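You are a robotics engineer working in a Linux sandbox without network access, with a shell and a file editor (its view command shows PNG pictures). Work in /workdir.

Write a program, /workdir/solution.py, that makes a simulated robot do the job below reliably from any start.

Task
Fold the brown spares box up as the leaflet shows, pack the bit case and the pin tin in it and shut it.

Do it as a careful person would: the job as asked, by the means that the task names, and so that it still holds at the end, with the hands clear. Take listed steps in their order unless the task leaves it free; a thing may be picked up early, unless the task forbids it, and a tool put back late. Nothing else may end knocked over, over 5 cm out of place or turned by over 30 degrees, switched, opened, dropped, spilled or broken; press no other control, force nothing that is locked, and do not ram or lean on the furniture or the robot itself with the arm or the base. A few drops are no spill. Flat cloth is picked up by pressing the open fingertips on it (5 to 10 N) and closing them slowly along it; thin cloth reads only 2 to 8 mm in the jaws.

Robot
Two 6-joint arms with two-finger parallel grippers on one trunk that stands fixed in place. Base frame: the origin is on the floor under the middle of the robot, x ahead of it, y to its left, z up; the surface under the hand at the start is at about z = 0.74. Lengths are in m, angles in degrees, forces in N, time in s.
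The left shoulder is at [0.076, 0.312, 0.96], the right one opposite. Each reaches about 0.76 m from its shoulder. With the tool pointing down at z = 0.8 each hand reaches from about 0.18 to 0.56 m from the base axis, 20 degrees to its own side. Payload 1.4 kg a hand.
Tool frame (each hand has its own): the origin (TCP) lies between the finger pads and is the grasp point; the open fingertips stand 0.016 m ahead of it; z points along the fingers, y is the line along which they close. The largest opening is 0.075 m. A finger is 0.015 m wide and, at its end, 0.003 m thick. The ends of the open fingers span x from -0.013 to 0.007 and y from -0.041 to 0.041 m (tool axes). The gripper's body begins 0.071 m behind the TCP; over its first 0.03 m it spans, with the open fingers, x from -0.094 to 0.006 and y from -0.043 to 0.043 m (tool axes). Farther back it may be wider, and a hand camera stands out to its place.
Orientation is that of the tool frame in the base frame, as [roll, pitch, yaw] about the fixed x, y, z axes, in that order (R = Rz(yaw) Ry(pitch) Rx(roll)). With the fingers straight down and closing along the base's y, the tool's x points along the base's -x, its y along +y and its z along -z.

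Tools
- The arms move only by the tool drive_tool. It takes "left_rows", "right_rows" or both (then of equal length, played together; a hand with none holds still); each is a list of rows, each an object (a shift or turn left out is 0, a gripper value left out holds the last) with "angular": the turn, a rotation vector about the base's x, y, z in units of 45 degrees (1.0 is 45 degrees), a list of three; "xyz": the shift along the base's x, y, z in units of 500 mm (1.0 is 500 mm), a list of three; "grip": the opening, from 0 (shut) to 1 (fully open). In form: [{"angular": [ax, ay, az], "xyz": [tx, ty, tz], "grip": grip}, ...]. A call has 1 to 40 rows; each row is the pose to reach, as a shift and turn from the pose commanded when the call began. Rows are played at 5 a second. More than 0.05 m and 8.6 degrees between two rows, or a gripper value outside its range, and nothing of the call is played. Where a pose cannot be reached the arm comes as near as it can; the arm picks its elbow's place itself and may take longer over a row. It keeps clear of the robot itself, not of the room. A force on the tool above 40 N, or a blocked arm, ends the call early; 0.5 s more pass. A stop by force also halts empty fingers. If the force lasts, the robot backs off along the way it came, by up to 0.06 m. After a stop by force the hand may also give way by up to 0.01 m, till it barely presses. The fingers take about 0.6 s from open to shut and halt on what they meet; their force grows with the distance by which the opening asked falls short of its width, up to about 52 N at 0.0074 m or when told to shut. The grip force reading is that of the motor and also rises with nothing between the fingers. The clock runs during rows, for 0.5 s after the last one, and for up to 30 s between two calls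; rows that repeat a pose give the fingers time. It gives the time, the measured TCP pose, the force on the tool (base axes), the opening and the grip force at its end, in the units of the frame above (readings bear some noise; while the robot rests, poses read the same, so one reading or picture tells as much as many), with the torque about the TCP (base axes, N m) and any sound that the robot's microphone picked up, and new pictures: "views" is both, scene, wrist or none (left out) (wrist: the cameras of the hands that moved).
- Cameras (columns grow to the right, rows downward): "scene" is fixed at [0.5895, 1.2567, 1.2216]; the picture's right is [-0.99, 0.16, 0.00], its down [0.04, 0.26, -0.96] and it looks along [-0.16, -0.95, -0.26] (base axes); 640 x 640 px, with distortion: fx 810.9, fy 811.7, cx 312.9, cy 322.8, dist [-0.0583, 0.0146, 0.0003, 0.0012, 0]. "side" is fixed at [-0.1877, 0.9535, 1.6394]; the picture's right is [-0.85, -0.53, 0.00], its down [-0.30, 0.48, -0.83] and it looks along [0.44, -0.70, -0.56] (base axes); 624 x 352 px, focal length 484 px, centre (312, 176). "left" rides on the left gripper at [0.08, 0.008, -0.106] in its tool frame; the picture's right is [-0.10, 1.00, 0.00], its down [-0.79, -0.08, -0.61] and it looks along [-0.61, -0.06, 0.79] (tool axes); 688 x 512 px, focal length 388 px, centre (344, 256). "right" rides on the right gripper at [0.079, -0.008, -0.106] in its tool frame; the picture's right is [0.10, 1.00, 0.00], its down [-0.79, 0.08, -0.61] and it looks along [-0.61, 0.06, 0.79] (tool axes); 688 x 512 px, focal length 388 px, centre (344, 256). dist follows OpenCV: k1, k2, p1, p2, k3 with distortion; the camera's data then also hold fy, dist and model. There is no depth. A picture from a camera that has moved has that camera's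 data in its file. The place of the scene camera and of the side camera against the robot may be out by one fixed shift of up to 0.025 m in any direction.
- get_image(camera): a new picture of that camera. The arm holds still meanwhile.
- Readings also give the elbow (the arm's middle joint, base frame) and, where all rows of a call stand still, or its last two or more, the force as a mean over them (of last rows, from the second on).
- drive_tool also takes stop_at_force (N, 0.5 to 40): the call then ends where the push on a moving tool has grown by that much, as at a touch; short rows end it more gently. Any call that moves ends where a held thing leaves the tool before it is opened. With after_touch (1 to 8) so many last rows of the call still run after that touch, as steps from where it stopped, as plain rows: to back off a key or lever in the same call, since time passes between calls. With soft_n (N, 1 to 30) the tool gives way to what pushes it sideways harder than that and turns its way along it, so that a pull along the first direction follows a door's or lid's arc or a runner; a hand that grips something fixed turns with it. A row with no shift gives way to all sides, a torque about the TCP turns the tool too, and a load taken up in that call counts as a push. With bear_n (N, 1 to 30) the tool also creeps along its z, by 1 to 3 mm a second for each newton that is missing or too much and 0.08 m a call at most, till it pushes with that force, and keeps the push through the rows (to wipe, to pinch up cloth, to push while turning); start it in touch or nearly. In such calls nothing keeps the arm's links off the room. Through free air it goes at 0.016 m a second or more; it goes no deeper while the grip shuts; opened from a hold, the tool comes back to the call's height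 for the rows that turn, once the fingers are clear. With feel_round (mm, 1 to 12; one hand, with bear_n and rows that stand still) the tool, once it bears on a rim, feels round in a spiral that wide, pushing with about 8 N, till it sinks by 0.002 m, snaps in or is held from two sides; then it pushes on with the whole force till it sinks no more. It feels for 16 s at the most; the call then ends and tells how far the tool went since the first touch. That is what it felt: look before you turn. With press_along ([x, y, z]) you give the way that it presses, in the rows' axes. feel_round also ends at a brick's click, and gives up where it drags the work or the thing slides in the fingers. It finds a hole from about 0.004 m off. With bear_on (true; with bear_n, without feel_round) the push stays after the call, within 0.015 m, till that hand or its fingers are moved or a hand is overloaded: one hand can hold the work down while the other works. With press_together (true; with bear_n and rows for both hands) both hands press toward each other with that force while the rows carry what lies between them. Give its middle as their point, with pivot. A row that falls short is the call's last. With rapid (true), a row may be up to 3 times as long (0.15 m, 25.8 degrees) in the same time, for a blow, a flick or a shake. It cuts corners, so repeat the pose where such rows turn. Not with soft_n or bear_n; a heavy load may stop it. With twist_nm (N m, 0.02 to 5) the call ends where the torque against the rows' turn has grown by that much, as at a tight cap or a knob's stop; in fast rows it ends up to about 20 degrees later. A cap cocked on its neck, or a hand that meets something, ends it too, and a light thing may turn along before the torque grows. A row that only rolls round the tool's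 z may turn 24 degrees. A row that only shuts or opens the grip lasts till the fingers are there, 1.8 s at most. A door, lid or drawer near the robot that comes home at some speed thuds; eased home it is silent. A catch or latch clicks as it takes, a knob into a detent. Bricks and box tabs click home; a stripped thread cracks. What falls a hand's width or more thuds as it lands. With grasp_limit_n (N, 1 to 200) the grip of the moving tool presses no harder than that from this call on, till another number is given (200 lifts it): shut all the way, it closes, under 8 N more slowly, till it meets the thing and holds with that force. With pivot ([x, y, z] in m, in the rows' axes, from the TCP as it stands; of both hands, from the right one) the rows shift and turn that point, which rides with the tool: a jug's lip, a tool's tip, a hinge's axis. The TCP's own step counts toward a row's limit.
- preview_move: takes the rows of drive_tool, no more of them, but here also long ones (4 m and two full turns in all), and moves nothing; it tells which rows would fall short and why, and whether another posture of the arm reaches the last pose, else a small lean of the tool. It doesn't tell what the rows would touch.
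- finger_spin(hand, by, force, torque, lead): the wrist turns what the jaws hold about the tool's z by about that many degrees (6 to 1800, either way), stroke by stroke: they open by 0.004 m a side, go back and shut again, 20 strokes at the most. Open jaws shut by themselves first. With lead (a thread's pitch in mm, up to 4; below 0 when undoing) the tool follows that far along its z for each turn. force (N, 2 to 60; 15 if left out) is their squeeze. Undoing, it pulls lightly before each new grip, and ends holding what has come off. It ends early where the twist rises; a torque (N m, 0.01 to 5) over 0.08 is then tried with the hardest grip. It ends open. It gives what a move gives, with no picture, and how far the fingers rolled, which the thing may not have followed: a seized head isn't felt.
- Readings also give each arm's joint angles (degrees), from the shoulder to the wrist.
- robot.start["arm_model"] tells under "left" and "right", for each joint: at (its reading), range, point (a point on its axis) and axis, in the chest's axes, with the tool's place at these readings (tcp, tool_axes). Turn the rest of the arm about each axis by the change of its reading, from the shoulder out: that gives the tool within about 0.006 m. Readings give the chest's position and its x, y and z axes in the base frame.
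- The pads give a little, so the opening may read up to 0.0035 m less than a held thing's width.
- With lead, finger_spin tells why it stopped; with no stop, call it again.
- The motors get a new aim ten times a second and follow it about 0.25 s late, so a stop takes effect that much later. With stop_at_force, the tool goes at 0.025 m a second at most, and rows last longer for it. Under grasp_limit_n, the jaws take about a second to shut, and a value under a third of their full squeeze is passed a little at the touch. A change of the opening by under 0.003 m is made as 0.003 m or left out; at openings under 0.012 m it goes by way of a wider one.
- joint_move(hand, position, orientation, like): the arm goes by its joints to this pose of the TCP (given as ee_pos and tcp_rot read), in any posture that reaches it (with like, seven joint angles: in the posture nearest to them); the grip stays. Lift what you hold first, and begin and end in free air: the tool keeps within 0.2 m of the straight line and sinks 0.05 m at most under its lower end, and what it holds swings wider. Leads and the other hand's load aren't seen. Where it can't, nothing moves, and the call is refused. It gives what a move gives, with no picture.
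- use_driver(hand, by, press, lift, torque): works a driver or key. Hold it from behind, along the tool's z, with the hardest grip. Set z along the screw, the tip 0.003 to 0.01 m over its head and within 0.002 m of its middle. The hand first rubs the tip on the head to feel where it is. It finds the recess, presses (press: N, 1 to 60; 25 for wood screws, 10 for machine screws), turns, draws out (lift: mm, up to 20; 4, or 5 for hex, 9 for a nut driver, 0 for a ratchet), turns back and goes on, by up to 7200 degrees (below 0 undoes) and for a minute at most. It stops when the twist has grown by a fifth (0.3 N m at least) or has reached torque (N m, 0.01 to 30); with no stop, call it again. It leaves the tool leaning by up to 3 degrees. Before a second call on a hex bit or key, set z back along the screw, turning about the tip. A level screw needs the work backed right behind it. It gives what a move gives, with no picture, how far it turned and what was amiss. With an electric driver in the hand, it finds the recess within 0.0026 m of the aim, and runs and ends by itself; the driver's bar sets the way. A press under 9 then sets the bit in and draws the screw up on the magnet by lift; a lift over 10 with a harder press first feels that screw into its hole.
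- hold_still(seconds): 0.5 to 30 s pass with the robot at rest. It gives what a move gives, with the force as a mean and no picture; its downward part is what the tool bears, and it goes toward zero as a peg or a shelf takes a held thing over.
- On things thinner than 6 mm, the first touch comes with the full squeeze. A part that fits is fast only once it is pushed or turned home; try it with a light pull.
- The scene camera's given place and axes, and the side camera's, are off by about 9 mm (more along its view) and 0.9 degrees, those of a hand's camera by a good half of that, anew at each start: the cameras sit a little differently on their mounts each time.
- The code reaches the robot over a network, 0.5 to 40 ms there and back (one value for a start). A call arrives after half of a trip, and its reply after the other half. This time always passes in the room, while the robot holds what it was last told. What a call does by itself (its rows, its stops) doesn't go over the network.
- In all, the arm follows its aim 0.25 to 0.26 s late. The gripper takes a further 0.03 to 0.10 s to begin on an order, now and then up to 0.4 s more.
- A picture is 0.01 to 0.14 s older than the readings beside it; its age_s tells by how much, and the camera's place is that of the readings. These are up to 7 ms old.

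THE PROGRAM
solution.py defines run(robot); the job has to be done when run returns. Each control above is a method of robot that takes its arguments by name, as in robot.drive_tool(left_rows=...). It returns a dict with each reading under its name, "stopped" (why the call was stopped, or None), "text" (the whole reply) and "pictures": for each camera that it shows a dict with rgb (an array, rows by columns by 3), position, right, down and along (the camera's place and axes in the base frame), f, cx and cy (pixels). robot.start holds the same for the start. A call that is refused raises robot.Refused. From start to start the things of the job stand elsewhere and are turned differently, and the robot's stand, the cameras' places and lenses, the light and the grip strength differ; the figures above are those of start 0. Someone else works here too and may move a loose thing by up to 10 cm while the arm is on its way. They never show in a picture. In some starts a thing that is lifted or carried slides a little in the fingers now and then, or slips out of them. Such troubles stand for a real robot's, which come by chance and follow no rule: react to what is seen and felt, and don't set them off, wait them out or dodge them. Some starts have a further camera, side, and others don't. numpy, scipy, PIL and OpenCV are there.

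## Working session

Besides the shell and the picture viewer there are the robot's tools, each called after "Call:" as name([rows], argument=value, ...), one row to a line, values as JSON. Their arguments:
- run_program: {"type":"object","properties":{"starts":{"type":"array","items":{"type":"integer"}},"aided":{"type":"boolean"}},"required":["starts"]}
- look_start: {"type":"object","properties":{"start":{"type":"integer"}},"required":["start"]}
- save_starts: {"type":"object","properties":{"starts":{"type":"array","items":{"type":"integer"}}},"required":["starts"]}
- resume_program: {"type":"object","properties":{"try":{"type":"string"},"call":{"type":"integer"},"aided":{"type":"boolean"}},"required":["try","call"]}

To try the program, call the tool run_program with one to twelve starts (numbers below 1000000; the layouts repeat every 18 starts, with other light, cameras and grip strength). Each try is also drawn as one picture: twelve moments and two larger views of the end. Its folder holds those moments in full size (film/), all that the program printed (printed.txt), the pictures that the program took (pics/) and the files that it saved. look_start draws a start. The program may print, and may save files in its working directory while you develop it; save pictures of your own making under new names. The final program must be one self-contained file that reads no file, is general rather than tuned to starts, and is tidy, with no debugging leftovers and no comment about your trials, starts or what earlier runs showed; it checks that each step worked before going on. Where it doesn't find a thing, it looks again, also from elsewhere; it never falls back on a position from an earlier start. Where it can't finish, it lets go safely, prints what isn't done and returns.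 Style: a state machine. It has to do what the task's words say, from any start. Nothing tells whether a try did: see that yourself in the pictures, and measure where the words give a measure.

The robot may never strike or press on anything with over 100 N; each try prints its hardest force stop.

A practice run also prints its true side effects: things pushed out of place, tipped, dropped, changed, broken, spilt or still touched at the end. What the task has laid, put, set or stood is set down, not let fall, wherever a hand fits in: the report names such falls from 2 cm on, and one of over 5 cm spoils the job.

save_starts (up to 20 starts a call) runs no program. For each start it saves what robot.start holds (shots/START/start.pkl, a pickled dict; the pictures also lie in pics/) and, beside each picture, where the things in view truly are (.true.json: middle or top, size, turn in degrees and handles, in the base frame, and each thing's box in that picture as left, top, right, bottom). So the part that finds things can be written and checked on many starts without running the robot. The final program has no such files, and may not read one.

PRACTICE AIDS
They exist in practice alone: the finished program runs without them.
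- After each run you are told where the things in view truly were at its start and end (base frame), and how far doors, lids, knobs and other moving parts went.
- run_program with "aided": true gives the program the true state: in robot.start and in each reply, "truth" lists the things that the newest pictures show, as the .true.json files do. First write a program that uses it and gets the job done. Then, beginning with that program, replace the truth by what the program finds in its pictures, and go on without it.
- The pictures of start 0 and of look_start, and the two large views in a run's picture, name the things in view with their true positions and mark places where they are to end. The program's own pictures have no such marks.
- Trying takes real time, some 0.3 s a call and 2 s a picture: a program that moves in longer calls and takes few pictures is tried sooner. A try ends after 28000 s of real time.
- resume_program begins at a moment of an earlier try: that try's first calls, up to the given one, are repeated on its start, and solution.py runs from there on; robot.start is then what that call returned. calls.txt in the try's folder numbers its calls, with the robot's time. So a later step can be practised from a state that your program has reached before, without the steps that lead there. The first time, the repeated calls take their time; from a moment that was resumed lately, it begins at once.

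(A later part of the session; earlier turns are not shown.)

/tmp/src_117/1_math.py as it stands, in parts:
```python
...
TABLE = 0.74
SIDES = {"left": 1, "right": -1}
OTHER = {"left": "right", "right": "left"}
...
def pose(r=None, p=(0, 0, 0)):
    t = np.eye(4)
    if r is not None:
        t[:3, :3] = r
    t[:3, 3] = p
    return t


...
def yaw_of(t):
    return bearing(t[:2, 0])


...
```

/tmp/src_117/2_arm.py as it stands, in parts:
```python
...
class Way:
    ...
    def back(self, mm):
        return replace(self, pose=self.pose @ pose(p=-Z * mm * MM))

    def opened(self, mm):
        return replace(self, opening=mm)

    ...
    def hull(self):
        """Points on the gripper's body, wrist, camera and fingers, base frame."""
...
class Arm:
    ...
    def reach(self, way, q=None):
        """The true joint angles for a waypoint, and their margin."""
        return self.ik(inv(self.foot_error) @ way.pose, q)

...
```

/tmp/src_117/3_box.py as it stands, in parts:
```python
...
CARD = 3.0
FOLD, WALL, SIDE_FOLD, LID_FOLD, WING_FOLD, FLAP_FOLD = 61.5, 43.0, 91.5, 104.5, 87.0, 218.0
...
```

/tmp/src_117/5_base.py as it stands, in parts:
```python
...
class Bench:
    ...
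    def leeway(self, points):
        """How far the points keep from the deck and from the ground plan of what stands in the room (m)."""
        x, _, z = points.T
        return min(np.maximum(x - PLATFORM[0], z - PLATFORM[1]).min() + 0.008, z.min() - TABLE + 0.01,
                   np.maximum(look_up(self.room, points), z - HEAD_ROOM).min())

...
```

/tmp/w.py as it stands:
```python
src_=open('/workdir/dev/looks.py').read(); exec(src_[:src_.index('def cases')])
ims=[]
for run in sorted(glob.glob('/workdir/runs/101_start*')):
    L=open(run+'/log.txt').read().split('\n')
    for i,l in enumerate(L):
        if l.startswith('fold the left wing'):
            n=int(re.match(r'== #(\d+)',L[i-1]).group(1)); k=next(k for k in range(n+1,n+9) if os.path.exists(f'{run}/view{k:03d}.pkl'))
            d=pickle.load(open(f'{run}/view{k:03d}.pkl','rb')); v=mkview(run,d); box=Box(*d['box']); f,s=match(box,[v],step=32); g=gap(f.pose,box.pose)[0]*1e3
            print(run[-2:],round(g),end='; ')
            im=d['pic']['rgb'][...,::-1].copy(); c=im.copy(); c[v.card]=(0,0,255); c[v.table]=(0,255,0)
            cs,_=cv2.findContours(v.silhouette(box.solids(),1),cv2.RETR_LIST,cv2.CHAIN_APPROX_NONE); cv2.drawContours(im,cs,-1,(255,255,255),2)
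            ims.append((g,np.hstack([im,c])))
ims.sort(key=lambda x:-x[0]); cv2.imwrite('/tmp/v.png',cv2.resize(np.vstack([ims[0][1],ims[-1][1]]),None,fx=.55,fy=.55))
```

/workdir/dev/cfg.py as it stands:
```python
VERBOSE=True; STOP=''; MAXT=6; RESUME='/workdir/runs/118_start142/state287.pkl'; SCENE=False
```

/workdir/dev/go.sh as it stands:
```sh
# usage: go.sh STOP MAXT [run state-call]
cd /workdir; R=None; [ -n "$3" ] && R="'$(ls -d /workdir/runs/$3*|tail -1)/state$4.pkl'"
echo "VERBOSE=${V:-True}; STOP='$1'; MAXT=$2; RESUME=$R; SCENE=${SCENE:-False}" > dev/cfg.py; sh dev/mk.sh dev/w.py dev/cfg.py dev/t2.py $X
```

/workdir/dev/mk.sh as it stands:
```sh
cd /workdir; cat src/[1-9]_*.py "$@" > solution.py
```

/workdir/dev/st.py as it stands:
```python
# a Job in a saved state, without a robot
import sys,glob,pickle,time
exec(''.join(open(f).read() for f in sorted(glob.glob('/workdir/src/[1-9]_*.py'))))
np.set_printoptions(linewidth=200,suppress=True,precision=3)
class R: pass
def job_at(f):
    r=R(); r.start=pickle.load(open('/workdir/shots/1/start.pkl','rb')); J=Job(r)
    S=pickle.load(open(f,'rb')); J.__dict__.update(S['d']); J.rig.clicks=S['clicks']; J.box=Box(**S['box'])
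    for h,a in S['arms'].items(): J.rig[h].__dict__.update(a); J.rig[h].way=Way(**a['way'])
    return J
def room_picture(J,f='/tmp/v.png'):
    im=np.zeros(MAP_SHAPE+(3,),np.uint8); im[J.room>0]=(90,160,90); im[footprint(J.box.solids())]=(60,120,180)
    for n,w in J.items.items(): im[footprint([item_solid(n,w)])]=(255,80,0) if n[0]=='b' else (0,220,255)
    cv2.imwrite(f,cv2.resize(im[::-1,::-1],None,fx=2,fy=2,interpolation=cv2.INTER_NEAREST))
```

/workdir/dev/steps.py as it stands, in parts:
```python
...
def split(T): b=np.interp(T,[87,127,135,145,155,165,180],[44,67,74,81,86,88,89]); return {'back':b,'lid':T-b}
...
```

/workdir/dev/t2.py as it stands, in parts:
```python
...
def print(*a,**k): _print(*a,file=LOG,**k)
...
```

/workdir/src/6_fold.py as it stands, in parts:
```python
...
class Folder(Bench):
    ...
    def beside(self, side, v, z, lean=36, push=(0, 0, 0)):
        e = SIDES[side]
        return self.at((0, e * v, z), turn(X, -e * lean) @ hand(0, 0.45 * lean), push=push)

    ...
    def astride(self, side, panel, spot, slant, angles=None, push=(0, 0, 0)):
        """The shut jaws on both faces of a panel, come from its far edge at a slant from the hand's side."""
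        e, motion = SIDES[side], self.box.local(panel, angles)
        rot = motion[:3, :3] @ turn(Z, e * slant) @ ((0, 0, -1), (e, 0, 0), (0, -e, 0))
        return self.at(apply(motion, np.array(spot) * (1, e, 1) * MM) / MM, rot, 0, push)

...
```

```bash
cd /workdir; cat src/2_arm.py src/5_base.py; cat dev/t2.py dev/w.py
```

```text
# ---------------------------------------------------------------- arms

JOINTS, ELBOW = [0, 1, 3, 4, 5, 6], 2
JOINT_STIFFNESS = np.array([80.0, 80.0, 80.0, 10.0, 10.0, 10.0])  # N m / rad
JOINT_PLAY = 0.004                     # rad by which friction makes a joint trail
JOINT_SAG = np.array([0.0, 0.024, 0.03, 0.11, 0.13, 0.1])         # rad for each m of the hand's lever
HAND_WEIGHT = (-0.02, 0.0, -0.113)     # where the hand's weight acts, tool frame
WIDE = 75.0                            # the largest opening, mm
FULL_GRIP = 200                        # lifts the limit on the grip's force
TIP = np.array([-0.002, 0.0, 0.016])   # between the fingertips, tool frame
PLATFORM = (0.19, 0.855)               # the robot's deck lies behind this x and below this z


@dataclass(frozen=True)
class Way:
    """A waypoint: the true tool pose, the opening (mm), and the force (base axes)
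    that the tool is to exert at `point` (tool frame)."""
    pose: np.ndarray
    opening: float = 0.0
    push: np.ndarray = field(default_factory=lambda: np.zeros(3))
    point: np.ndarray = field(default_factory=TIP.copy)

    def moved(self, motion):
        return replace(self, pose=motion @ self.pose)

    def up(self, mm):
        return self.moved(pose(p=Z * mm * MM))

    def back(self, mm):
        return replace(self, pose=self.pose @ pose(p=-Z * mm * MM))

    def opened(self, mm):
        return replace(self, opening=mm)

    def pressing(self, newtons):
        return replace(self, push=-Z * newtons)

    def toward(self, other, s):
        return Way(blend(self.pose, other.pose, s), self.opening + s * (other.opening - self.opening),
                   self.push + s * (other.push - self.push), self.point + s * (other.point - self.point))

    def hull(self):
        """Points on the gripper's body, wrist, camera and fingers, base frame."""
        points = list(product(np.linspace(-94, 6, 7), np.linspace(-43, 43, 6), (-71, -101)))
        points += [(32 * cos(a), 32 * sin(a), z) for a in range(0, 360, 45) for z in (-120, -150, -180, -210)]
        points += product((65, 95), (-15, 15), (-121, -91))
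        for back in np.linspace(0, 87, 8):
            thick = 3 + min(0.38 * back, 25)
            points += [(x, e * (self.opening / 2 + y), 16 - back) for e in (1, -1) for y in (0, thick)
                       for x in np.linspace(-8 - min(0.7 * back, 45), 5, 3)]
        return apply(self.pose, np.array(points) * MM)


def touch(frame, spot, rot, opening=0.0, push=(0, 0, 0), at=(0, 0, 0)):
    """The waypoint that brings the point `at` (mm from between the fingertips, tool axes)
    to `spot` (mm). Spot, orientation and push are given in `frame`."""
    point = TIP + np.array(at) * MM
    return Way(frame @ pose(rot, np.array(spot) * MM - rot @ point), opening, frame[:3, :3] @ push, point)


def camera_pose(picture):
    axes = np.array([picture["right"], picture["down"], picture["along"]]).T
    return pose(squared(axes), picture["position"])


class Arm:
    """One arm: its kinematics, its calibration and what it was last told.
    `read` poses are those of the motors, `true` poses are calibrated."""

    def __init__(self, start, side):
        self.side, self.sign, self.casts = side, SIDES[side], []
        model, chest = start["arm_model"][side], np.array(start["chest position"])
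        self.q0 = np.radians(np.array(model["at"])[JOINTS])
        self.limits = np.radians(np.array(model["range"])[JOINTS])
        self.points = np.array(model["point"])[JOINTS] + chest
        self.axes = np.array([unit(a) for a in np.array(model["axis"])[JOINTS]])
        self.tool0 = pose(squared(np.array(model["tool_axes"]).T), model["tcp"] + chest)
        self.calibrate(np.zeros(18))
        self.take(start)
        self.mount = inv(self.read) @ camera_pose(start["pictures"][side])
        self.settle()

    def calibrate(self, errors):
        """Adopt the errors of the camera's mount, of the joints' zeros and of the arm's foot, six each."""
        self.mount_error, self.offsets = twist(errors[:6]), errors[6:12]
        self.foot_error = pose(p=self.points[0]) @ twist(errors[12:]) @ pose(p=-self.points[0])

    def take(self, reply):
        key = self.side + "_"
        rot = Rotation.from_euler("xyz", reply[key + "tcp_rot"], degrees=True)
        self.read = pose(rot.as_matrix(), reply[key + "ee_pos"])
        self.joints = list(reply[key + "joint angles"])
        self.q = np.radians(np.array(self.joints)[JOINTS])
        self.opening, self.squeeze = reply[key + "grip_width"] / MM, reply[key + "gripper_force"]

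    def settle(self):
        """Take the measured pose as the commanded one."""
        self.command, self.way, self.adrift = self.read, Way(self.tool, self.opening), False
        self.aim, self.lead = self.reach(self.way, self.q)[0], np.zeros(6)

    def chain(self, q):
        """Tool pose, joint axes and joint points for joint angles q."""
        r, p, axes, points = np.eye(3), np.zeros(3), [], []
        for axis, point, angle in zip(self.axes, self.points, q - self.q0):
            axes.append(r @ axis)
            points.append(r @ point + p)
            step = expm(axis * angle)
            p = p + r @ (point - step @ point)
            r = r @ step
        return pose(r, p) @ self.tool0, np.array(axes), np.array(points)

    def fk(self, q):
        return self.chain(q)[0]

    def ik(self, target, q=None):
        """Joint angles for a pose and their margin to the limits (degrees; < 0: out of reach)."""
        if q is None:
            q = [-self.sign * np.radians(self.facing(target[:3, 3])), 0.6, 1.0, 1.0, 1.57, 0.0]
        q, weight = np.array(q, float), np.array([1, 1, 1, 0.2, 0.2, 0.2])
        for _ in range(25):
            t, axes, points = self.chain(q)
            error = np.r_[target[:3, 3] - t[:3, 3], logm(target[:3, :3] @ t[:3, :3].T)]
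            if np.abs(error).max() < 2e-5:
                q[5] = np.radians(wrap(np.degrees(q[5])))
                read = q - self.offsets
                return q, np.degrees(min((read - self.limits[:, 0]).min(), (self.limits[:, 1] - read).min()))
            jac = np.vstack([np.cross(axes, t[:3, 3] - points).T, axes.T]) * weight[:, None]
            step = np.linalg.solve(jac.T @ jac + 1e-6 * np.eye(6), jac.T @ (error * weight))
            q += step * min(1, 0.5 / np.abs(step).max())
        return q, -90.0

    def reach(self, way, q=None):
        """The true joint angles for a waypoint, and their margin."""
        return self.ik(inv(self.foot_error) @ way.pose, q)

    def torques(self, q, point, force):
        """The joint torques of a force (base axes) at a point of the tool."""
        t, axes, points = self.chain(q)
        return (np.cross(apply(t, point) - points, force) * axes).sum(1)

    def misreading(self, q):
        """By how much the true joint angles exceed the motors' readings."""
        return self.offsets + JOINT_SAG * self.torques(q, HAND_WEIGHT, -Z)

    def truly(self, q):
        """The true tool pose at the joint readings q."""
        return self.foot_error @ self.fk(q + self.misreading(q))

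    def facing(self, point):
        """The bearing of a point from the arm's foot."""
        return bearing(point[:2] - self.points[0, :2])

    def read_joints(self, read):
        return self.ik(read, self.q)[0]

    @property
    def tool(self):
        return self.truly(self.read_joints(self.read))

    def eye(self, q):
        """The true camera pose at the joint readings q."""
        return self.truly(q) @ self.mount @ self.mount_error

    def commands(self, ways):
        """The poses to command along these waypoints: the soft joints are led by
        their play and wound up by the torque that the push takes."""
        poses, aim, lead = [], self.aim, self.lead
        for way in ways:
            q, margin = self.reach(way, aim)
            if margin < -5:
                raise Trouble(f"the {self.side} hand cannot reach")
            lead, aim = np.clip(lead + 2 * (q - aim), -JOINT_PLAY, JOINT_PLAY), q
            wind_up = self.torques(q, way.point, way.push) / JOINT_STIFFNESS
            poses.append((self.fk(q - self.misreading(q - self.offsets) + lead + wind_up), way, aim, lead))
        return poses

    def row(self, command, opening):
        return {"xyz": list((command[:3, 3] - self.command[:3, 3]) / 0.5),
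                "angular": list(np.degrees(logm(command[:3, :3] @ self.command[:3, :3].T)) / 45),
                "grip": float(np.clip(opening / WIDE, 0, 1))}


class Rig:
    """Both arms, moved along waypoints."""

    def __init__(self, robot):
        self.robot, self.clicks = robot, 0
        self.arms = {side: Arm(robot.start, side) for side in SIDES}

    def __getitem__(self, side):
        return self.arms[side]

    def rows(self, paths, speed, spin):
        """Waypoints at 5 a second; hands pass their n-th waypoints together."""
        now, rows = {side: self[side].way for side in paths}, {side: [] for side in paths}
        for i in range(max(map(len, paths.values()))):
            then, seconds = {side: path[min(i, len(path) - 1)] for side, path in paths.items()}, 0.2
            for a, b in zip(now.values(), then.values()):
                distance, angle = gap(a.pose, b.pose)
                seconds = max(seconds, distance / speed, angle / spin, abs(a.opening - b.opening) / 125,
                              np.linalg.norm(a.push - b.push) / 12.5)
            count = int(np.ceil(seconds * 5 - 1e-6))
            for side in paths:
                rows[side] += [now[side].toward(then[side], (j + 1) / count) for j in range(count)]
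            now = then
        return rows

    def play(self, paths, speed=0.1, spin=35, hold=0.2, carrying=False, **options):
        """Move along the paths (side -> waypoints) and rest for `hold` seconds."""
        todo = self.rows(paths, speed, spin)
        todo = {side: self[side].commands(ways + ways[-1:] * round(hold * 5)) for side, ways in todo.items()}
        while count := min(40, *map(len, todo.values())):
            rows = {side + "_rows": [self[side].row(step[0], step[1].opening) for step in steps[:count]]
                    for side, steps in todo.items()}
            reply = self.call(self.robot.drive_tool, **rows, **options)
            lost = not carrying and re.search(r"row (\d+).*held thing left", reply["stopped"] or "")
            if reply["stopped"] and not lost:
                raise Trouble(reply["stopped"])
            self.note_shortfall(reply["text"])
            if lost:
                row = min(count, int(lost.group(1)))
                return self.go_on({side: [step[1] for step in steps[row - 1:]] for side, steps in todo.items()})
            for side, steps in todo.items():
                arm = self[side]
                arm.command, arm.way, arm.aim, arm.lead = steps[count - 1]
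                del steps[:count]

    def go_on(self, paths):
        """Card also leaves the jaws by design. The stop that follows leaves both hands slack,
        so they take up their pushes again and finish the move; its caller reads the opening."""
        paths = {side: paths.get(side, [arm.way]) for side, arm in self.arms.items()}
        for side, arm in self.arms.items():
            arm.settle()
            arm.way, arm.adrift = arm.way.opened(paths[side][0].opening), True
        self.play(paths, 0.2, hold=0)

    def note_shortfall(self, text):
        """Rows may fall a little short; the hand's command is then to be taken anew."""
        for side, report in re.findall(r"(left|right) hand out of reach(.*)", text):
            misses = np.array(re.findall(r"short by ([\d.]+) m and ([\d.]+)", report), float)
            if not len(misses) or (misses > (0.012, 10)).any():
                raise Shortfall(f"the {side} hand fell short")
            self[side].adrift = True

    def call(self, control, **arguments):
        try:
            reply = control(**arguments)
        except self.robot.Refused as refusal:
            raise Trouble(f"refused: {refusal}")
        for arm in self.arms.values():
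            arm.take(reply)
        self.clicks += "click" in reply["text"]
        return reply

    def relax(self, *sides):
        """Command the hands to where they are, so that they don't push and their commands are known."""
        for side in sides:
            arm = self[side]
            read, angles = arm.read, Rotation.from_matrix(arm.read[:3, :3]).as_euler("xyz", degrees=True)
            self.call(self.robot.joint_move, hand=side, position=list(read[:3, 3]), orientation=list(angles),
                      like=arm.joints)
            arm.settle()
            arm.command = read

    def reset(self, *sides):
        """Relax those of the hands whose commands are not known."""
        self.relax(*(side for side in sides if self[side].adrift))

    def view(self, side):
        arm, picture = self[side], self.robot.get_image(camera=side)["pictures"][side]
        return View(picture, arm, arm.read_joints(camera_pose(picture) @ inv(arm.mount)))


# ---------------------------------------------------------------- keeping track

HEAD_ROOM = 1.01   # nothing on the table is higher than this
ARM_ERRORS = np.repeat((0.005, 0.007, 0.01, 0.035, 0.006, 0.005), 3)   # their usual sizes, as in Arm.calibrate


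def parked(side):
    return Way(pose(hand(0, 28), (0.24, SIDES[side] * 0.32, 1.05)), WIDE)


def viewpoint(target, heading, out, height, roll=0.0):
    """The hand's waypoint for a picture of `target` from `out` short of it and `height` above it."""
    rot = hand(heading, bearing((height, out)) - 26) @ turn(Z, roll)
    eye = np.r_[target[:2], TABLE + height] - turn(Z, heading) @ X * out
    return Way(pose(rot, eye - rot @ (0.08, 0, -0.106)), WIDE)


def between(ways, spacing=0.025):
    """The waypoints with others put in between them."""
    dense = ways[:1]
    for a, b in zip(ways, ways[1:]):
        distance, angle = gap(a.pose, b.pose)
        count = int(max(distance / spacing, angle / 15)) + 1
        dense += [a.toward(b, (i + 1) / count) for i in range(count)]
    return dense


def apart(a, b):
    distance, angle = gap(a, b)
    return distance > 0.018 or angle > 8


class Bench:
    """The robot at its table: what it knows of the room, the box and the items, and how it finds out."""

    def __init__(self, robot):
        self.rig, self.box, self.items = Rig(robot), None, {}
        self.play = self.rig.play
        x, y = MAP_FROM[:, None, None] + np.indices(MAP_SHAPE) * CELL
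        self.room = distance_to((x > 0.65) | (x > 0.29) & (y < -0.19))
        self.calibrated, self.doubted, self.rng = False, None, np.random.default_rng(0)

    @property
    def latched(self):
        """Whether the front's tabs have been heard to click."""
        return self.rig.clicks > 0

    def obstacles(self, but=None):
        """Points on the box and on the items, except the one named."""
        points = [self.box.edges()[0]] if self.box else [np.zeros((1, 3))]
< truncated lines 324-391 >
... box, and have the first hand look at it from there."""
        self.travel(ways)
        self.confirm(next(iter(ways)))

    def haul(self, tracks, newtons):
        """Press fingertips on a thing and take it along their tracks. The soft arms trail, so they are led on."""
        paths = {side: [track[0], track[0].pressing(newtons)] for side, track in tracks.items()}
        for side, track in tracks.items():
            for a, b in zip(track, track[1:]):
                push = newtons * (0.55 * unit(b.pose[:3, 3] - a.pose[:3, 3]) - Z)
                paths[side] += [replace(a.toward(b, s), push=push) for s in (0.2, 1)]
        self.play({side: [track[0].up(12)] for side, track in tracks.items()}, 0.15)
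        self.play(paths, 0.06)
        for _ in range(3):
            lags = {side: (path[-1].pose - self.rig[side].tool)[:3, 3] * (1, 1, 0) for side, path in paths.items()}
            if max(map(np.linalg.norm, lags.values())) < 0.003:
                break
            self.play({side: [replace(self.rig[side].way, push=self.rig[side].way.push + np.clip(250 * lag, -2, 2))]
                       for side, lag in lags.items()})
        self.play({side: [path[-1].pressing(newtons), path[-1].pressing(0), path[-1].pressing(0).up(15)]
                   for side, path in paths.items()}, 0.06)

    def park(self, *sides):
        self.travel({side: parked(side) for side in sides})

    def survey(self):
        """Pictures of the whole table."""
        views = []
        for x, y in ((0.27, 0.30), (0.30, 0.13)):
            self.travel({side: Way(pose(hand(0, 8), (x, e * y, 1.04)), WIDE) for side, e in SIDES.items()})
            views += [self.rig.view(side) for side in SIDES]
        return views

    def posture(self, side, box, roll):
        """A waypoint, drawn at random, from which the hand sees the blank with its wrist rolled about so far."""
        arm, rng = self.rig[side], self.rng
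        for _ in range(120):
            target = apply(box.pose, (rng.uniform(-0.02, 0.08), 0, 0))
            rot = (turn(Z, arm.facing(target)) @ turn(Y, -rng.uniform(0, 32)) @ turn(X, rng.uniform(-25, 25))
                   @ turn(Z, arm.sign * roll * rng.uniform(0.8, 1)) @ DOWN)
            eye = target - rot @ (-0.38, 0, 0.92) * rng.uniform(0.21, 0.31)
            way = Way(pose(rot, eye - rot @ (0.08, 0, -0.106)), WIDE)
            x, y, z = way.pose[:3, 3]
            if z > TABLE + 0.07 and arm.sign * y > -0.12 and x > 0.22 and self.fits(side, [way, arm.way]):
                return way

    def blank_views(self, side, box):
        """Pictures of the flat blank from postures that between them move every joint,
        each with the blank's pose as it sees it."""
        sights = []
        for roll in (0, -40, -75, -100, -20, 35, 70, 100, 30):
            if way := self.posture(side, box, roll):
                try:
                    self.play({side: [way]}, 0.2, hold=0.4)
                except Shortfall:
                    self.rig.relax(side)
                view = self.rig.view(side)
                found, borders, share = refine(match(box, [view])[0], [view], free=range(6),
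                                               reaches=(24, 14, 8, 5, 3, 3))
                if borders > 100 and share > 0.92:
                    sights.append((view, inv(view.eye) @ found.pose))
        return sights

    def calibrate(self):
        """Find the blank, and the errors of the arms that make all pictures of it agree."""
        box = search(Box(np.eye(4)), self.survey())
        if box is None:
            raise Trouble("no blank in sight")
        sights = []
        for side in ("right", "left"):
            self.park(OTHER[side])
            sights += self.blank_views(side, box)
        if min(sum(view.arm is self.rig[side] for view, _ in sights) for side in SIDES) < 5:
            raise Trouble("too few good pictures of the blank")

        def residuals(x):
            for arm, errors in zip(self.rig.arms.values(), x[3:].reshape(2, 18)):
                arm.calibrate(errors)
            self.box, misses = box.at(box.pose @ twist((x[0], x[1], 0, 0, 0, x[2]))), []
            for view, seen in sights:
                miss = seen @ inv(self.box.pose) @ view.arm.eye(view.q)
                turned = logm(miss[:3, :3])
                misses += [(miss[:3, 3] + np.cross(turned, (0, 0, 0.15))) / 0.0005, turned / np.radians(0.15)]
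            return np.concatenate(misses)

        for spare in (2, 1, 0):
            fit = robust_fit(residuals, np.r_[0.05, 0.05, 0.1, ARM_ERRORS, ARM_ERRORS])
            misfits = np.abs(residuals(fit)).reshape(-1, 6).mean(1)
            if not spare or misfits.max() < 3:
                break
            del sights[misfits.argmax()]
        agreed = misfits.mean() < 1.5
        residuals(fit * agreed)
        for arm in self.rig.arms.values():
            arm.way = replace(arm.way, pose=arm.truly(arm.read_joints(arm.command)))
        if not agreed:
            raise Trouble("the pictures of the blank disagree")
        for view, _ in sights:
            view.eye = view.arm.eye(view.q)
        self.map_room([view for view, _ in sights] + self.survey())
        self.calibrated = True

    def map_room(self, views):
        """Note the items, and take as free only what shows bare table, the blank or an item."""
        for name in ITEMS:
            self.note_item(name, views)
        loose = self.box.solids() + [item_solid(name, where) for name, where in self.items.items()]
        free = np.any([view.mapped(view.table) for view in views], 0) | (distance_to(footprint(loose)) < 0.012)
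        free[:round((0.28 - MAP_FROM[0]) / CELL)] = True
        self.room = distance_to(cv2.morphologyEx((~free).astype(np.uint8), cv2.MORPH_OPEN, np.ones((9, 9))) > 0)

    def note_item(self, name, views):
        """Note the item's pose from the picture that shows it best. Gives the misfit there (mm)."""
        found = [item for item in (find_item(name, view) for view in views) if item]
        where, misfit = min(found, key=lambda item: item[1], default=(None, np.inf))
        if misfit < 30:
            self.items[name] = where
        return misfit

    def lookouts(self, side):
        """The waypoints from which this hand can look at the box, the best first."""
        e, target = SIDES[side], apply(self.box.pose, (0.015, 0, 0))
        ways = (viewpoint(target + Y * e * aside, -e * heading, out, height) for heading, out, height, aside in
                ((78, 0.215, 0.27, 0), (55, 0.2, 0.3, 0.04), (95, 0.2, 0.31, 0.03), (30, 0.15, 0.31, 0.07)))
        return (way for way in ways if self.fits(side, [way]))

    def look(self, expected=None, sides=SIDES):
        """Find the box again, how its lid stands, and how far the creases are bent that were to come
        to the expected angles."""
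        raised_lid = {name: self.box[name] for name in ("back", "lid") if self.box["back"] > 20}
        expected, views = {**raised_lid, **(expected or {})}, []
        self.box = self.box.at(on_table(*self.box.pose[:2, 3], yaw_of(self.box.pose)))
        lookouts = {side: self.lookouts(side) for side in sides}
        for attempt in range(3):
            ways = {side: way for side in sides if (way := next(lookouts[side], None))}
            if ways:
                self.travel(ways)
                views += [self.rig.view(side) for side in ways]
            if attempt == 2 and len(sides) == 2:
                views += self.survey()
            guesses = [self.box.bent(expected), self.box] if expected else [self.box]
            if attempt:
                guesses += [found for guess in guesses if (found := search(guess, views))]
            box, borders, share = fitted(guesses, views, expected)
            if borders > 60 * len(sides) and share > 0.7:
                self.box = box
                self.check_front(views)
                for name in ITEMS:
                    self.glimpse(name, views)
                return views
        raise Trouble("the box is not to be seen")

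    def check_front(self, views):
        """Forget the tabs' clicks if the front is seen to have sprung open again."""
        if self.latched:
            upright, sprung = (match(self.box.bent(angles), views, step=4)[1] for angles in (ROLLED, SPRUNG))
            if sprung > upright + 200:
                self.box, self.rig.clicks = self.box.bent(SPRUNG), 0

    def glimpse(self, name, views):
        """Note the item's pose if one of the pictures shows all of it."""
        known = dict(self.items)
        if self.note_item(name, views) > 8:
            self.items = known


_print=print; LOG=open('log.txt','w',buffering=1)
def print(*a,**k): _print(*a,file=LOG,**k)
class Stop(Exception): pass
_refine=refine
def refine(*a,**k):
    r=_refine(*a,**k)
    if 'free' not in k: print('   refine',r[1],round(r[2],2))
    return r
_rf=robust_fit
def robust_fit(res,sp):
    x=_rf(res,sp); f=res(x); print('cal rms %.2f mean %.2f'%(f.std(),np.abs(f).mean()),len(f)//6,*[v for a in x[3:].reshape(2,18) for v in (a[:3]*1e3,np.degrees(a[6:12]),a[12:15]*1e3)]); return x
def run(robot):
    spy=Spy(robot)
    if RESUME: spy.start=pickle.load(open('/workdir/shots/1/start.pkl','rb'))
    job=Job(spy); spy_on(job,spy); t0=time.time()
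    if RESUME: load(job,spy,RESUME)
    def states():
        if job.calibrated and spy.off is None and 'B' in spy.truth: spy.off=job.box.pose@inv(spy.pose()); print('off',(job.box.pose-inv(spy.off)@job.box.pose)[:2,3]*1000,round(yaw_of(spy.off),1))
        if job.calibrated and SCENE and spy.__dict__.get('shot')!=spy.n:
            a=spy.truth.get('box leaflet'); spy.get_image(camera='scene'); spy.shot=spy.n; b=spy.truth.get('box leaflet')
            if a and b and a['centre']!=b['centre']: print('  trouble: LEAFLET',a['centre'],b['centre'])
        if job.calibrated: save(job,spy)
        for st in Job.states(job):
            if not st.done and spy.__dict__.get('shown')!=spy.n:
                spy.shown=spy.n
                print(f'== #{spy.n} t={spy.t:.0f} real={time.time()-t0:.0f}',*[f'{short(n)} {w[:2,3]*1000}'+(f' err{(inv(spy.pose(n))@w)[:2,3]*1000} {(yaw_of(inv(spy.pose(n))@w)+90)%180-90:.0f}' if n in spy.truth else '') for n,w in job.items.items()])
                if STOP and re.search(STOP,st.name): raise Stop()
                again=spy.__dict__.get('prev')==st.name and not st.name.startswith(('put','move','pack')); spy.prev=st.name
                spy.troubles=spy.__dict__.get('troubles',0)+again
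                if spy.troubles>=MAXT: raise Stop()
            yield st
    job.states=states
    def attempt(action,*a):
        ok=Job.attempt(job,action,*a); spy.troubles=getattr(spy,'troubles',0)+(not ok) if 'troubles' in spy.__dict__ else int(not ok)
        if spy.troubles>=MAXT: raise Stop()
        return ok
    job.attempt=attempt
    try: job.run()
    except Stop: pass
    _print('calls',spy.n,'real',round(time.time()-t0),'troubles',spy.__dict__.get('troubles'),open('log.txt').read().split('\n')[-2][:200])

# ======== dev wrapper
import pickle, os, time
np.set_printoptions(linewidth=200,suppress=True,precision=1)
class Spy:
    NAMES={'front':'front wall','top':'wall top','inner':'inner wall','back':'back wall','flap':'lid flap','left wing':'left lid wing','right wing':'right lid wing'}
    def __init__(s,robot): s.r=robot; s.n=0; s.truth={}; s.start=robot.start; s.Refused=robot.Refused; s.t=0; s.off=None; s.seen={}; s.tr(robot.start)
    def tr(s,o):
        s.t=o.get('t',s.t)
        for t in o.get('truth') or []: s.truth[t['name'].replace('brown spares box','B')]=t
    def __getattr__(s,k):
        f=getattr(s.r,k)
        def g(**a):
            o=f(**a); s.n+=1; s.tr(o); s.last=o
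            if k=='drive_tool':
                extra=[l for l in o['text'].split('\n') if not l.startswith(('t:','left_','right_','chest','head p','left joints allow','right joints allow','stops so far','stopped in'))]
                if extra or o['stopped']: print(f'  #{s.n} >>',o['stopped'],extra)
            return o
        return g
    def ang(s,n): return s.truth.get('B '+s.NAMES.get(n,n),{}).get('now',0)
    def pose(s,n='B'):
        b=s.truth[n]; T=on_table(*b['centre'][:2],b['yaw']+90*(n=='B'))
        return T if s.off is None else s.off@T
    def changes(s):
        o=' '.join(''.join(w[0] for w in k[2:].split())+'=%.0f'%t['now'] for k,t in sorted(s.truth.items()) if 'now' in t and abs(t['now']-s.seen.get(k,0))>=1.5)
        s.seen.update({k:t['now'] for k,t in s.truth.items() if 'now' in t and abs(t['now']-s.seen.get(k,0))>=1.5}); return o
    def boxerr(s,B):
        if 'B' not in s.truth: return ''
        d=inv(B)@s.pose(); return 'box[%.0f %.0f %.0f]'%(*(d[:2,3]*1000),yaw_of(d))+(' t%s'%s.truth['B']['tilt'] if s.truth['B']['tilt'] else '')
def short(n): return ''.join(w[0] for w in n.split()) if ' ' in n else n
def spy_on(job,spy):
    rig=job.rig; play0=Rig.play; keep=[]
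    def play(paths,*a,**k):
        try: return play0(rig,paths,*a,**k)
        finally:
            if job.box is not None and job.calibrated:
                o=[]
                for h in paths:
                    A=rig[h]; T=inv(job.box.pose)@A.tool
                    if T[2,3]<.17 and (VERBOSE or A.way.push.any()): o.append(f"{h[0]} {apply(T,A.way.point)*1000} F{np.round(job.box.pose[:3,:3].T@spy.last[h+'_force']).astype(int)} w{A.opening:.1f}/{spy.last[h+'_gripper_force']:.0f}")
                c=spy.changes()
                if o or c: print(f'  #{spy.n}',*o,c,spy.boxerr(job.box.pose))
    job.play=rig.play=play
    def view(side):
        v=Rig.view(rig,side); p=spy.last['pictures'][side]
        pickle.dump(dict(pic={k:p[k] for k in('rgb','f','cx','cy')},eye=v.eye,q=v.q,side=side,truth=spy.truth,off=spy.off,box=job.box and (job.box.pose,job.box.angles)),open(f'view{spy.n:03d}.pkl','wb')); return v
    rig.view=view
    def look(expected=None,*a,**k):
        spy.looks=spy.__dict__.get("looks",0)+1
        r=type(job).look(job,expected,*a,**k); b=job.box
        print(f'  #{spy.n} t={spy.t:.0f} saw {b.pose[:2,3]*1000} {yaw_of(b.pose):.1f}',spy.boxerr(b.pose),' '.join(f'{short(n)}={b[n]:.0f}/{spy.ang(n):.0f}' for n in expected or ()),spy.changes()); return r
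    job.look=look
def save(job,spy):
    d={k:v for k,v in job.__dict__.items() if k not in('rig','play','look','box','states','attempt')}
    arms={h:{**a.__dict__,'way':a.way.__dict__} for h,a in job.rig.arms.items()}
    pickle.dump(dict(d=d,arms=arms,box=job.box and job.box.__dict__,clicks=job.rig.clicks,spy={k:getattr(spy,k) for k in('n','truth','off','seen')}),open(f'state{spy.n}.pkl','wb'))
def load(job,spy,f):
    S=pickle.load(open(f,'rb')); job.__dict__.update(S['d']); job.rig.clicks=S.get('clicks',0); job.box=Box(**S['box']); spy.__dict__.update(S['spy'])
    for h,a in S['arms'].items(): a['mount_error']=a['mount_error'] if a['mount_error'].ndim==2 else twist(a['mount_error']); job.rig[h].__dict__.update(a); job.rig[h].way=Way(**a['way']); job.rig[h].adrift=False
```

```bash
cd /workdir; ls runs | tail -30; ls runs/118_start142/*.pkl | grep state; grep -n "" runs/118_start142/printed.txt | tail -60
```

```text
114_start136
114_start137
114_start138
114_start139
114_start151
114_start156
114_start169
115_start130
116_start135
117_start140
117_start141
117_start142
117_start143
117_start144
117_start145
117_start146
117_start147
117_start148
117_start149
117_start150
117_start152
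118_start118
118_start126
118_start129
118_start136
118_start139
118_start142
118_start143
118_start156
119_start142
runs/118_start142/state108.pkl
runs/118_start142/state119.pkl
runs/118_start142/state129.pkl
runs/118_start142/state140.pkl
runs/118_start142/state159.pkl
runs/118_start142/state178.pkl
runs/118_start142/state196.pkl
runs/118_start142/state224.pkl
runs/118_start142/state235.pkl
runs/118_start142/state251.pkl
runs/118_start142/state269.pkl
runs/118_start142/state287.pkl
runs/118_start142/state305.pkl
runs/118_start142/state322.pkl
runs/118_start142/state336.pkl
runs/118_start142/state353.pkl
runs/118_start142/state370.pkl
runs/118_start142/state385.pkl
runs/118_start142/state393.pkl
runs/118_start142/state404.pkl
runs/118_start142/state419.pkl
runs/118_start142/state430.pkl
runs/118_start142/state441.pkl
runs/118_start142/state456.pkl
runs/118_start142/state464.pkl
runs/118_start142/state475.pkl
runs/118_start142/state53.pkl
runs/118_start142/state66.pkl
runs/118_start142/state79.pkl
runs/118_start142/state89.pkl
runs/118_start142/state98.pkl
1:FLAT 10
2:calls 487 real 1342 troubles 5   #484 l [-56.1 100.2 116.3] F[0 0 0] w19.2/0  box[1 -2 -1]
```

```bash
cd /workdir; sed -n 45,115p src/5_base.py; sed -n '/== #287/,/== #322/p' runs/118_start142/log.txt; sed -n '/== #370/,/== #419/p' runs/118_start142/log.txt
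```

```text
        """Whether the front's tabs have been heard to click."""
        return self.rig.clicks > 0

    def obstacles(self, but=None):
        """Points on the box and on the items, except the one named."""
        points = [self.box.edges()[0]] if self.box else [np.zeros((1, 3))]
        for name, where in self.items.items():
            if name != but:
                grid = product(np.linspace(-0.5, 0.5, 8), np.linspace(-0.5, 0.5, 6), (0.5, 1))
                points.append(apply(where, np.array(list(grid)) * ITEMS[name] * MM))
        return cKDTree(np.vstack(points))

    def leeway(self, points):
        """How far the points keep from the deck and from the ground plan of what stands in the room (m)."""
        x, _, z = points.T
        return min(np.maximum(x - PLATFORM[0], z - PLATFORM[1]).min() + 0.008, z.min() - TABLE + 0.01,
                   np.maximum(look_up(self.room, points), z - HEAD_ROOM).min())

    def fits(self, side, ways, avoid=None, leeway=0.008):
        """Whether the hand can follow these waypoints clear of the room and of the points to avoid."""
        q = None
        for way in between(ways):
            points = way.hull()
            if self.leeway(points) < leeway or avoid is not None and avoid.query(points)[0].min() < 0.007:
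                return False
            q, margin = self.rig[side].reach(way, q)
            if margin < 3 or q[ELBOW] < np.radians(20):
                return False
        return True

    def risen(self, side, mm=0):
        """The hand's waypoint, free of any push, so much higher."""
        return self.rig[side].way.pressing(0).up(mm)

    def lift(self, *sides, by=70):
        self.play({side: [self.risen(side), self.risen(side, 10), self.risen(side, by)] for side in sides}, 0.12)

    def homeward(self, side, way, mm):
        return way.moved(pose(p=turn(Z, self.rig[side].facing(way.pose[:3, 3])) @ X * -mm * MM))

    def route(self, side, goal):
        """Waypoints to the goal through free air: straight if that is clear, else over the top."""
        def overhead(way):
            foot, facing = self.rig[side].points[0, :2], self.rig[side].facing(way.pose[:3, 3])
            spot = foot + unit(way.pose[:2, 3] - foot) * min(np.linalg.norm(way.pose[:2, 3] - foot), 0.44)
            return Way(pose(hand(facing, 25), (*spot, 1.04)), way.opening)

        now, avoid = self.risen(side), self.obstacles()
        rise = max(0, min(TABLE + 0.15, goal.pose[2, 3]) - now.pose[2, 3]) / MM
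        starts = (self.homeward(side, now.up(rise), mm) for mm in (0, 30, 60))
        start = next((way for way in starts if self.rig[side].reach(way)[1] > 0), now)
        leeway = min(0.012, self.leeway(start.hull()), self.leeway(goal.hull())) - 0.004
        for via in ([], [overhead(goal)], [overhead(start)]):
            if self.fits(side, between([start, *via, goal])[1:-1], avoid, leeway):
                return [start, *via, goal]
        return [start, overhead(start), overhead(goal), goal]

    def travel(self, ways):
        self.rig.reset(*ways)
        self.play({side: self.route(side, way) for side, way in ways.items()}, 0.2, hold=0.4)
        if any(gap(self.rig[side].tool, way.pose)[0] > 0.025 for side, way in ways.items()):
            raise Shortfall("a hand has not arrived")

    def confirm(self, side):
        """See from where this hand is that the box has not been moved.
        A doubt that a proper look has settled is not raised again at once."""
        settled = self.doubted is not None and not apart(self.doubted, self.box.pose)
        moved = not settled and apart(match(self.box, [self.rig.view(side)], step=32)[0].pose, self.box.pose)
        self.doubted = self.box.pose if moved else None
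        if moved:
            raise Trouble("the box is not where it was")
== #287 t=608 real=877 bc [ 645.9 -121.3] err[-4.9  0.3] 1 pt [348.7 394.7] err[-2.1  6.3] -1
fold the right wing in
  #288 l [127.   87.5 149. ] F[-1  0  0] w50.0/0  box[2 -1 -1]
  #290 l [121.5  45.6 127.7] F[2 1 0] w50.0/0  box[2 -1 -1]
  #291 l [120.9  46.1 129.8] F[0 0 0] w2.2/56  box[-1 -0 -1]
  #292 l=31 box[-5 2 0] t26
  #293 r [ 121.9 -134.1  132.2] F[-1  1  0] w50.3/0  box[-11 2 0] t26
  #294 r [ 114.  -107.7  102.2] F[-2 -1  1] w50.3/0  box[-11 2 0] t26
  #295 r [ 114.1 -107.6  102. ] F[0 0 1] w2.0/56 bw=42 box[-11 3 -1] t26
  #296 r [ 98.1 -68.5 107.1] F[ 0 -2  1] w2.0/56 lf=-3 rlw=131 box[-12 3 -1] t26
  #297 r [ 107.3 -136.3  144.9] F[-2 -1  0] w35.0/0 lf=-1 rlw=74 box[-12 3 -1] t25
  #298 r [ 108.1 -118.8  104.4] F[0 1 0] w35.0/0  box[-12 3 -1] t25
  #299 r [109.5 -70.   94.9] F[ 0 -8  0] w10.3/3 l [107.2 -52.   94.2] F[0 7 0] w2.2/56 bw=44 l=33 rlw=139 box[-14 12 2] t21
  #300 l [120.3  50.1 125.6] F[0 1 0] w2.2/56 rlw=80 box[-11 7 0] t23
  #301 l [160.6  47.6  36. ] F[ 0 -1  0] w2.2/56 bw=42 l=31 box[-5 0 -1]
  #302 l [126.9  86.3 149.8] F[-1 -1  0] w30.2/0  box[2 0 -1]
   refine 408 1.0
  #305 t=657 saw [337.6 106.2] 7.1 box[2 -1 -0] rw=91/80 
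== #305 t=657 real=971 bc [ 645.9 -121.3] err[-4.9  0.3] 1 pt [347.4 394.1] err[-3.5  6.1] 0
fold the flap in
  #306 r [-57.1 -49.9  89.8] F[0 1 0] w35.0/0  box[2 -1 -0]
  #308 r [-57.7 -50.2  24.5] F[0 0 1] w35.0/0  box[2 -1 -0]
  #309 r [-58.8 -50.3  23.2] F[ 0 -1  0] w9.0/19 iw=102 box[-1 -1 -0]
  #310 r [-57.2 -52.6  23.5] F[0 1 0] w9.0/17  box[0 -2 -0]
  #311 r [-65.3 -50.5  22.4] F[0 1 4] w9.0/18  box[-3 -0 -0] t12
  #315 l [149.5  40.4 117.2] F[-2  0  1] w2.0/56 r [-59.  -53.4  21. ] F[ 0  1 11] w9.0/18 bw=22 l=34 lf=108 box[-1 -1 -0]
  #316 bw=38 l=36 lf=62 box[-1 -1 -0]
  #318 r [-58.6 -51.2  23.4] F[0 0 0] w34.5/0  box[-1 -0 -0]
  #319 r [-58.1 -50.7  93.3] F[ 0  0 -1] w34.5/0  box[-1 -0 -0]
   refine 404 1.0
  #322 t=692 saw [337.3 105.4] 7.1 box[2 -1 -0] flap=72/62 
== #322 t=692 real=1021 bc [ 645.9 -121.3] err[-4.9  0.3] 1 pt [347.4 394.1] err[-3.5  6.1] -0
== #370 t=772 real=1099 bc [338.5  72.3] err[ 2.8 -5.3] 0 pt [333.  137.9] err[-1.5 -2.4] 0
shut the lid
  #371 l [-56.3  78.2 108. ] F[2 2 0] w3.5/0  box[2 -1 -0]
  #373 l [-55.9  78.4  54.3] F[0 0 1] w3.5/0 r [147.3  -5.1 110.7] F[-2  0  0] w74.5/0  box[2 -1 -0]
  #374 l [-55.3  79.8  46.8] F[-1  1 18] w4.0/3  box[2 -1 -0]
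  #375 r [ 11.6  -5.7 108.9] F[1 1 1] w71.7/1 l=54 box[2 -2 -0]
  #376 l=38 box[2 -2 -0]
  trouble: the lid has stuck
  #378 l [-53.9  72.5  53.6] F[ 0 -1  0] w19.5/0  box[2 -2 -0]
  #379 l [-55.5  99.2 116.3] F[0 1 0] w19.5/0 bw=45 box[2 -2 -0]
   refine 398 1.0
  #385 t=800 saw [336.7 104.4] 6.7 box[2 -1 -0] back=47/45 lid=37/38 flap=70/62 
== #385 t=800 real=1131 bc [338.6  72.1] err[ 2.6 -5. ] -0 pt [329.6 145.9] err[-4.   5.9] 1
square the wings
  #386 l [ 94.4 143.  107. ] F[1 0 1] w34.5/0 r [  94.4 -142.8  108.4] F[2 0 0] w34.5/0  box[2 -1 -0]
  #388 l [ 90.9 117.7  88.8] F[0 0 1] w34.5/0 r [  90.4 -116.5   88.9] F[-3  0  0] w34.5/0  box[2 -1 -0]
  #389 l [96.3 48.4 93.9] F[ 0  2 -1] w10.5/6 r [ 87.9 -45.   96.1] F[-2 -2  0] w9.0/0 bw=42 llw=166 l=36 lf=50 rlw=109 box[17 -38 17] t2
  #390 l [ 82.5 111.8 133. ] F[ 0  0 -1] w57.0/0 r [  82.6 -112.5  133.6] F[3 0 0] w57.0/0 bw=39 llw=96 rlw=80 box[18 -43 19]
   refine 452 1.0
  #393 t=815 saw [357.4  65.9] 26.4 box[1 -2 -1]  
== #393 t=815 real=1153 bc [373.7  26.9] err[1.9 3.9] 0 pt [339.8  91.9] err[-3.1 -3.5] 0
put the box in place
  #395 l [-11.   91.   87.8] F[1 0 0] w29.5/0  box[1 -2 -1]
  #397 l [-11.   90.3  22.9] F[0 0 1] w29.5/0  box[1 -2 -1]
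  #398 l [-10.7  90.3  23. ] F[ 1 -1  1] w2.0/56  box[2 -2 -1]
  #399 l [ 23.5 130.9  23.1] F[ 0 -1  1] w2.0/56  box[6 39 -19]
  #400 l [-9.3 91.  23.3] F[ 1 -1  0] w30.0/0  box[5 -2 1]
  #401 l [-10.4  91.6  93.3] F[ 0  0 -1] w30.0/0  box[5 -2 1]
   refine 387 0.99
  #404 t=837 saw [342.8 104.8] 8.1 box[2 -2 -0]  
== #404 t=837 real=1174 bc [344.6  70.6] err[ 2.7 -4.5] 0 pt [336.2 135.7] err[-1.5 -2.6] 1
shut the lid
  #405 l [-54.4  77.7 107.9] F[-1  1  0] w4.0/0  box[2 -2 -0]
  #407 l [-56.7  78.2  55.7] F[0 0 0] w4.0/0 r [146.3  -3.8 110.6] F[2 1 1] w72.0/0  box[2 -2 -0]
  #408 l [-55.8  78.1  46.7] F[ 1  1 16] w4.5/2  box[2 -2 -0]
  #409 r [ 10.7  -5.6 109. ] F[2 0 0] w72.0/1 l=53 box[2 -2 -0]
  #410 l=38 box[2 -2 -0]
  trouble: the lid has stuck
  #412 l [-55.1  69.9  53.9] F[-1  0 -1] w20.0/0  box[2 -2 -0]
  #413 l [-56.4  97.4 116.5] F[-1 -1 -2] w20.0/0 bw=45 box[2 -2 -0]
   refine 398 0.99
  #419 t=866 saw [342.5 103.5] 7.7 box[2 -0 0] back=46/45 lid=37/38 flap=70/50 
== #419 t=866 real=1205 bc [346.3  60.5] err[2.1 4.7] 0 pt [335.3 134.7] err[-2.4 -3.4] 0
```

```bash
cd /workdir; cat > /tmp/c.py <<'E'
import sys; sys.path.insert(0,'/workdir/dev')
from st import *
import glob
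for f in ['runs/118_start142/state385.pkl','runs/118_start142/state370.pkl']+[sorted(glob.glob(r+'/state*.pkl'),key=lambda s:int(s.split('state')[1][:-4]))[-2] for r in glob.glob('runs/117_start14[0-9]')]:
    J=job_at(f); print(f,J.box['back'],J.box['lid'],J.box['flap'],J.box.pose[:2,3],yaw_of(J.box.pose))
    if J.box['back']+J.box['lid']>150: continue
    for side in SIDES:
        other=OTHER[side]
        hold=J.astride(other,'flap',(FLAP_FOLD+16,45,CARD/2),50).opened(50)
        def jaws(v,before,behind,out=56,slant=56):
            return J.astride(side,'lid',(LID_FOLD+out,v,(before-behind)/2),slant).opened(before+behind)
        ws=[jaws(118,25,13),jaws(97,26,13),jaws(72,22,5),jaws(58,12,0),jaws(62,50,7),jaws(112,50,7,100)]
        print('  ',side,'hold',[round(J.rig[other].reach(w)[1]) for w in (hold.back(44),hold)],round(J.leeway(hold.back(44).hull())*1000),'sq',[round(J.rig[side].reach(w)[1]) for w in [J.beside(side,170,150,25)]+ws],[round(w.hull()[:,2].min()*1000-TABLE*1000) for w in ws], 'gap',round(min(np.linalg.norm(w.hull()[:,None]-hold.opened(0).hull()[None],axis=2).min() for w in ws)*1000))
E
python3 /tmp/c.py
```

```text
Traceback (most recent call last):
  File "/tmp/c.py", line 4, in <module>
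    for f in ['runs/118_start142/state385.pkl','runs/118_start142/state370.pkl']+[sorted(glob.glob(r+'/state*.pkl'),key=lambda s:int(s.split('state')[1][:-4]))[-2] for r in glob.glob('runs/117_start14[0-9]')]:
                                                                                  ~~~~~~~~~~~~~~~~~~~~~~~~~~~~~~~~~~~~~~~~~~~~~~~~~~~~~~~~~~~~~~~~~~~~~~~~~~~~~^^^^
IndexError: list index out of range
```

```bash
cd /workdir; sed -i "s#^for f in .*#for f in ['runs/118_start142/state385.pkl','runs/118_start142/state370.pkl','runs/118_start142/state419.pkl']+[sorted(glob.glob(r+'/state*.pkl'),key=lambda s:int(s.split('state')[1][:-4]))[-2] for r in glob.glob('runs/118_start1[0-3]*')]:#" /tmp/c.py; python3 /tmp/c.py
```

```text
runs/118_start142/state385.pkl 46.695485027482825 36.73976200243426 69.61940856034032 [0.337 0.104] 6.712355372843835
   left hold [32, 36] 86 sq [43, 24, 30, 30, 30, 30, 26] [67, 67, 67, 67, 69, 112] gap 110
   right hold [5, 11] 78 sq [51, 33, 34, 35, 35, 36, 33] [67, 67, 67, 67, 69, 112] gap 110
runs/118_start142/state370.pkl 39.53034689545385 34.65837506910012 71.52159027403991 [0.337 0.105] 7.153803827305227
   left hold [41, 45] 114 sq [43, 22, 27, 29, 29, 29, 15] [60, 60, 61, 60, 64, 107] gap 110
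   right hold [15, 19] 95 sq [51, 30, 31, 31, 32, 32, 30] [60, 60, 61, 60, 64, 107] gap 110
runs/118_start142/state419.pkl 46.068912419070735 36.931349345580216 70.0674387111963 [0.343 0.103] 7.666744130010989
   left hold [33, 37] 92 sq [43, 26, 30, 30, 30, 30, 27] [66, 66, 67, 66, 68, 112] gap 110
   right hold [6, 12] 80 sq [50, 32, 33, 34, 35, 35, 33] [66, 66, 67, 66, 68, 112] gap 110
runs/118_start139/state369.pkl 87.22663336915525 90.88088118018305 87.0 [0.334 0.103] 6.737008909963783
runs/118_start136/state393.pkl 86.50202453470705 92.35055383244696 87.0 [0.336 0.104] 6.252967337817852
runs/118_start118/state412.pkl 87.53989147925857 91.19519605338786 87.0 [0.337 0.102] 6.999643839306452
runs/118_start126/state378.pkl 87.4519822426692 90.21603674372854 87.0 [0.334 0.105] 6.415045405322026
runs/118_start129/state355.pkl 87.30740166164159 90.59024686718102 87.0 [0.337 0.105] 5.732344116341291
```

```bash
cd /workdir; V=True sh dev/go.sh 'flap' 6 118_start142 287
```

```text
(no output)
```

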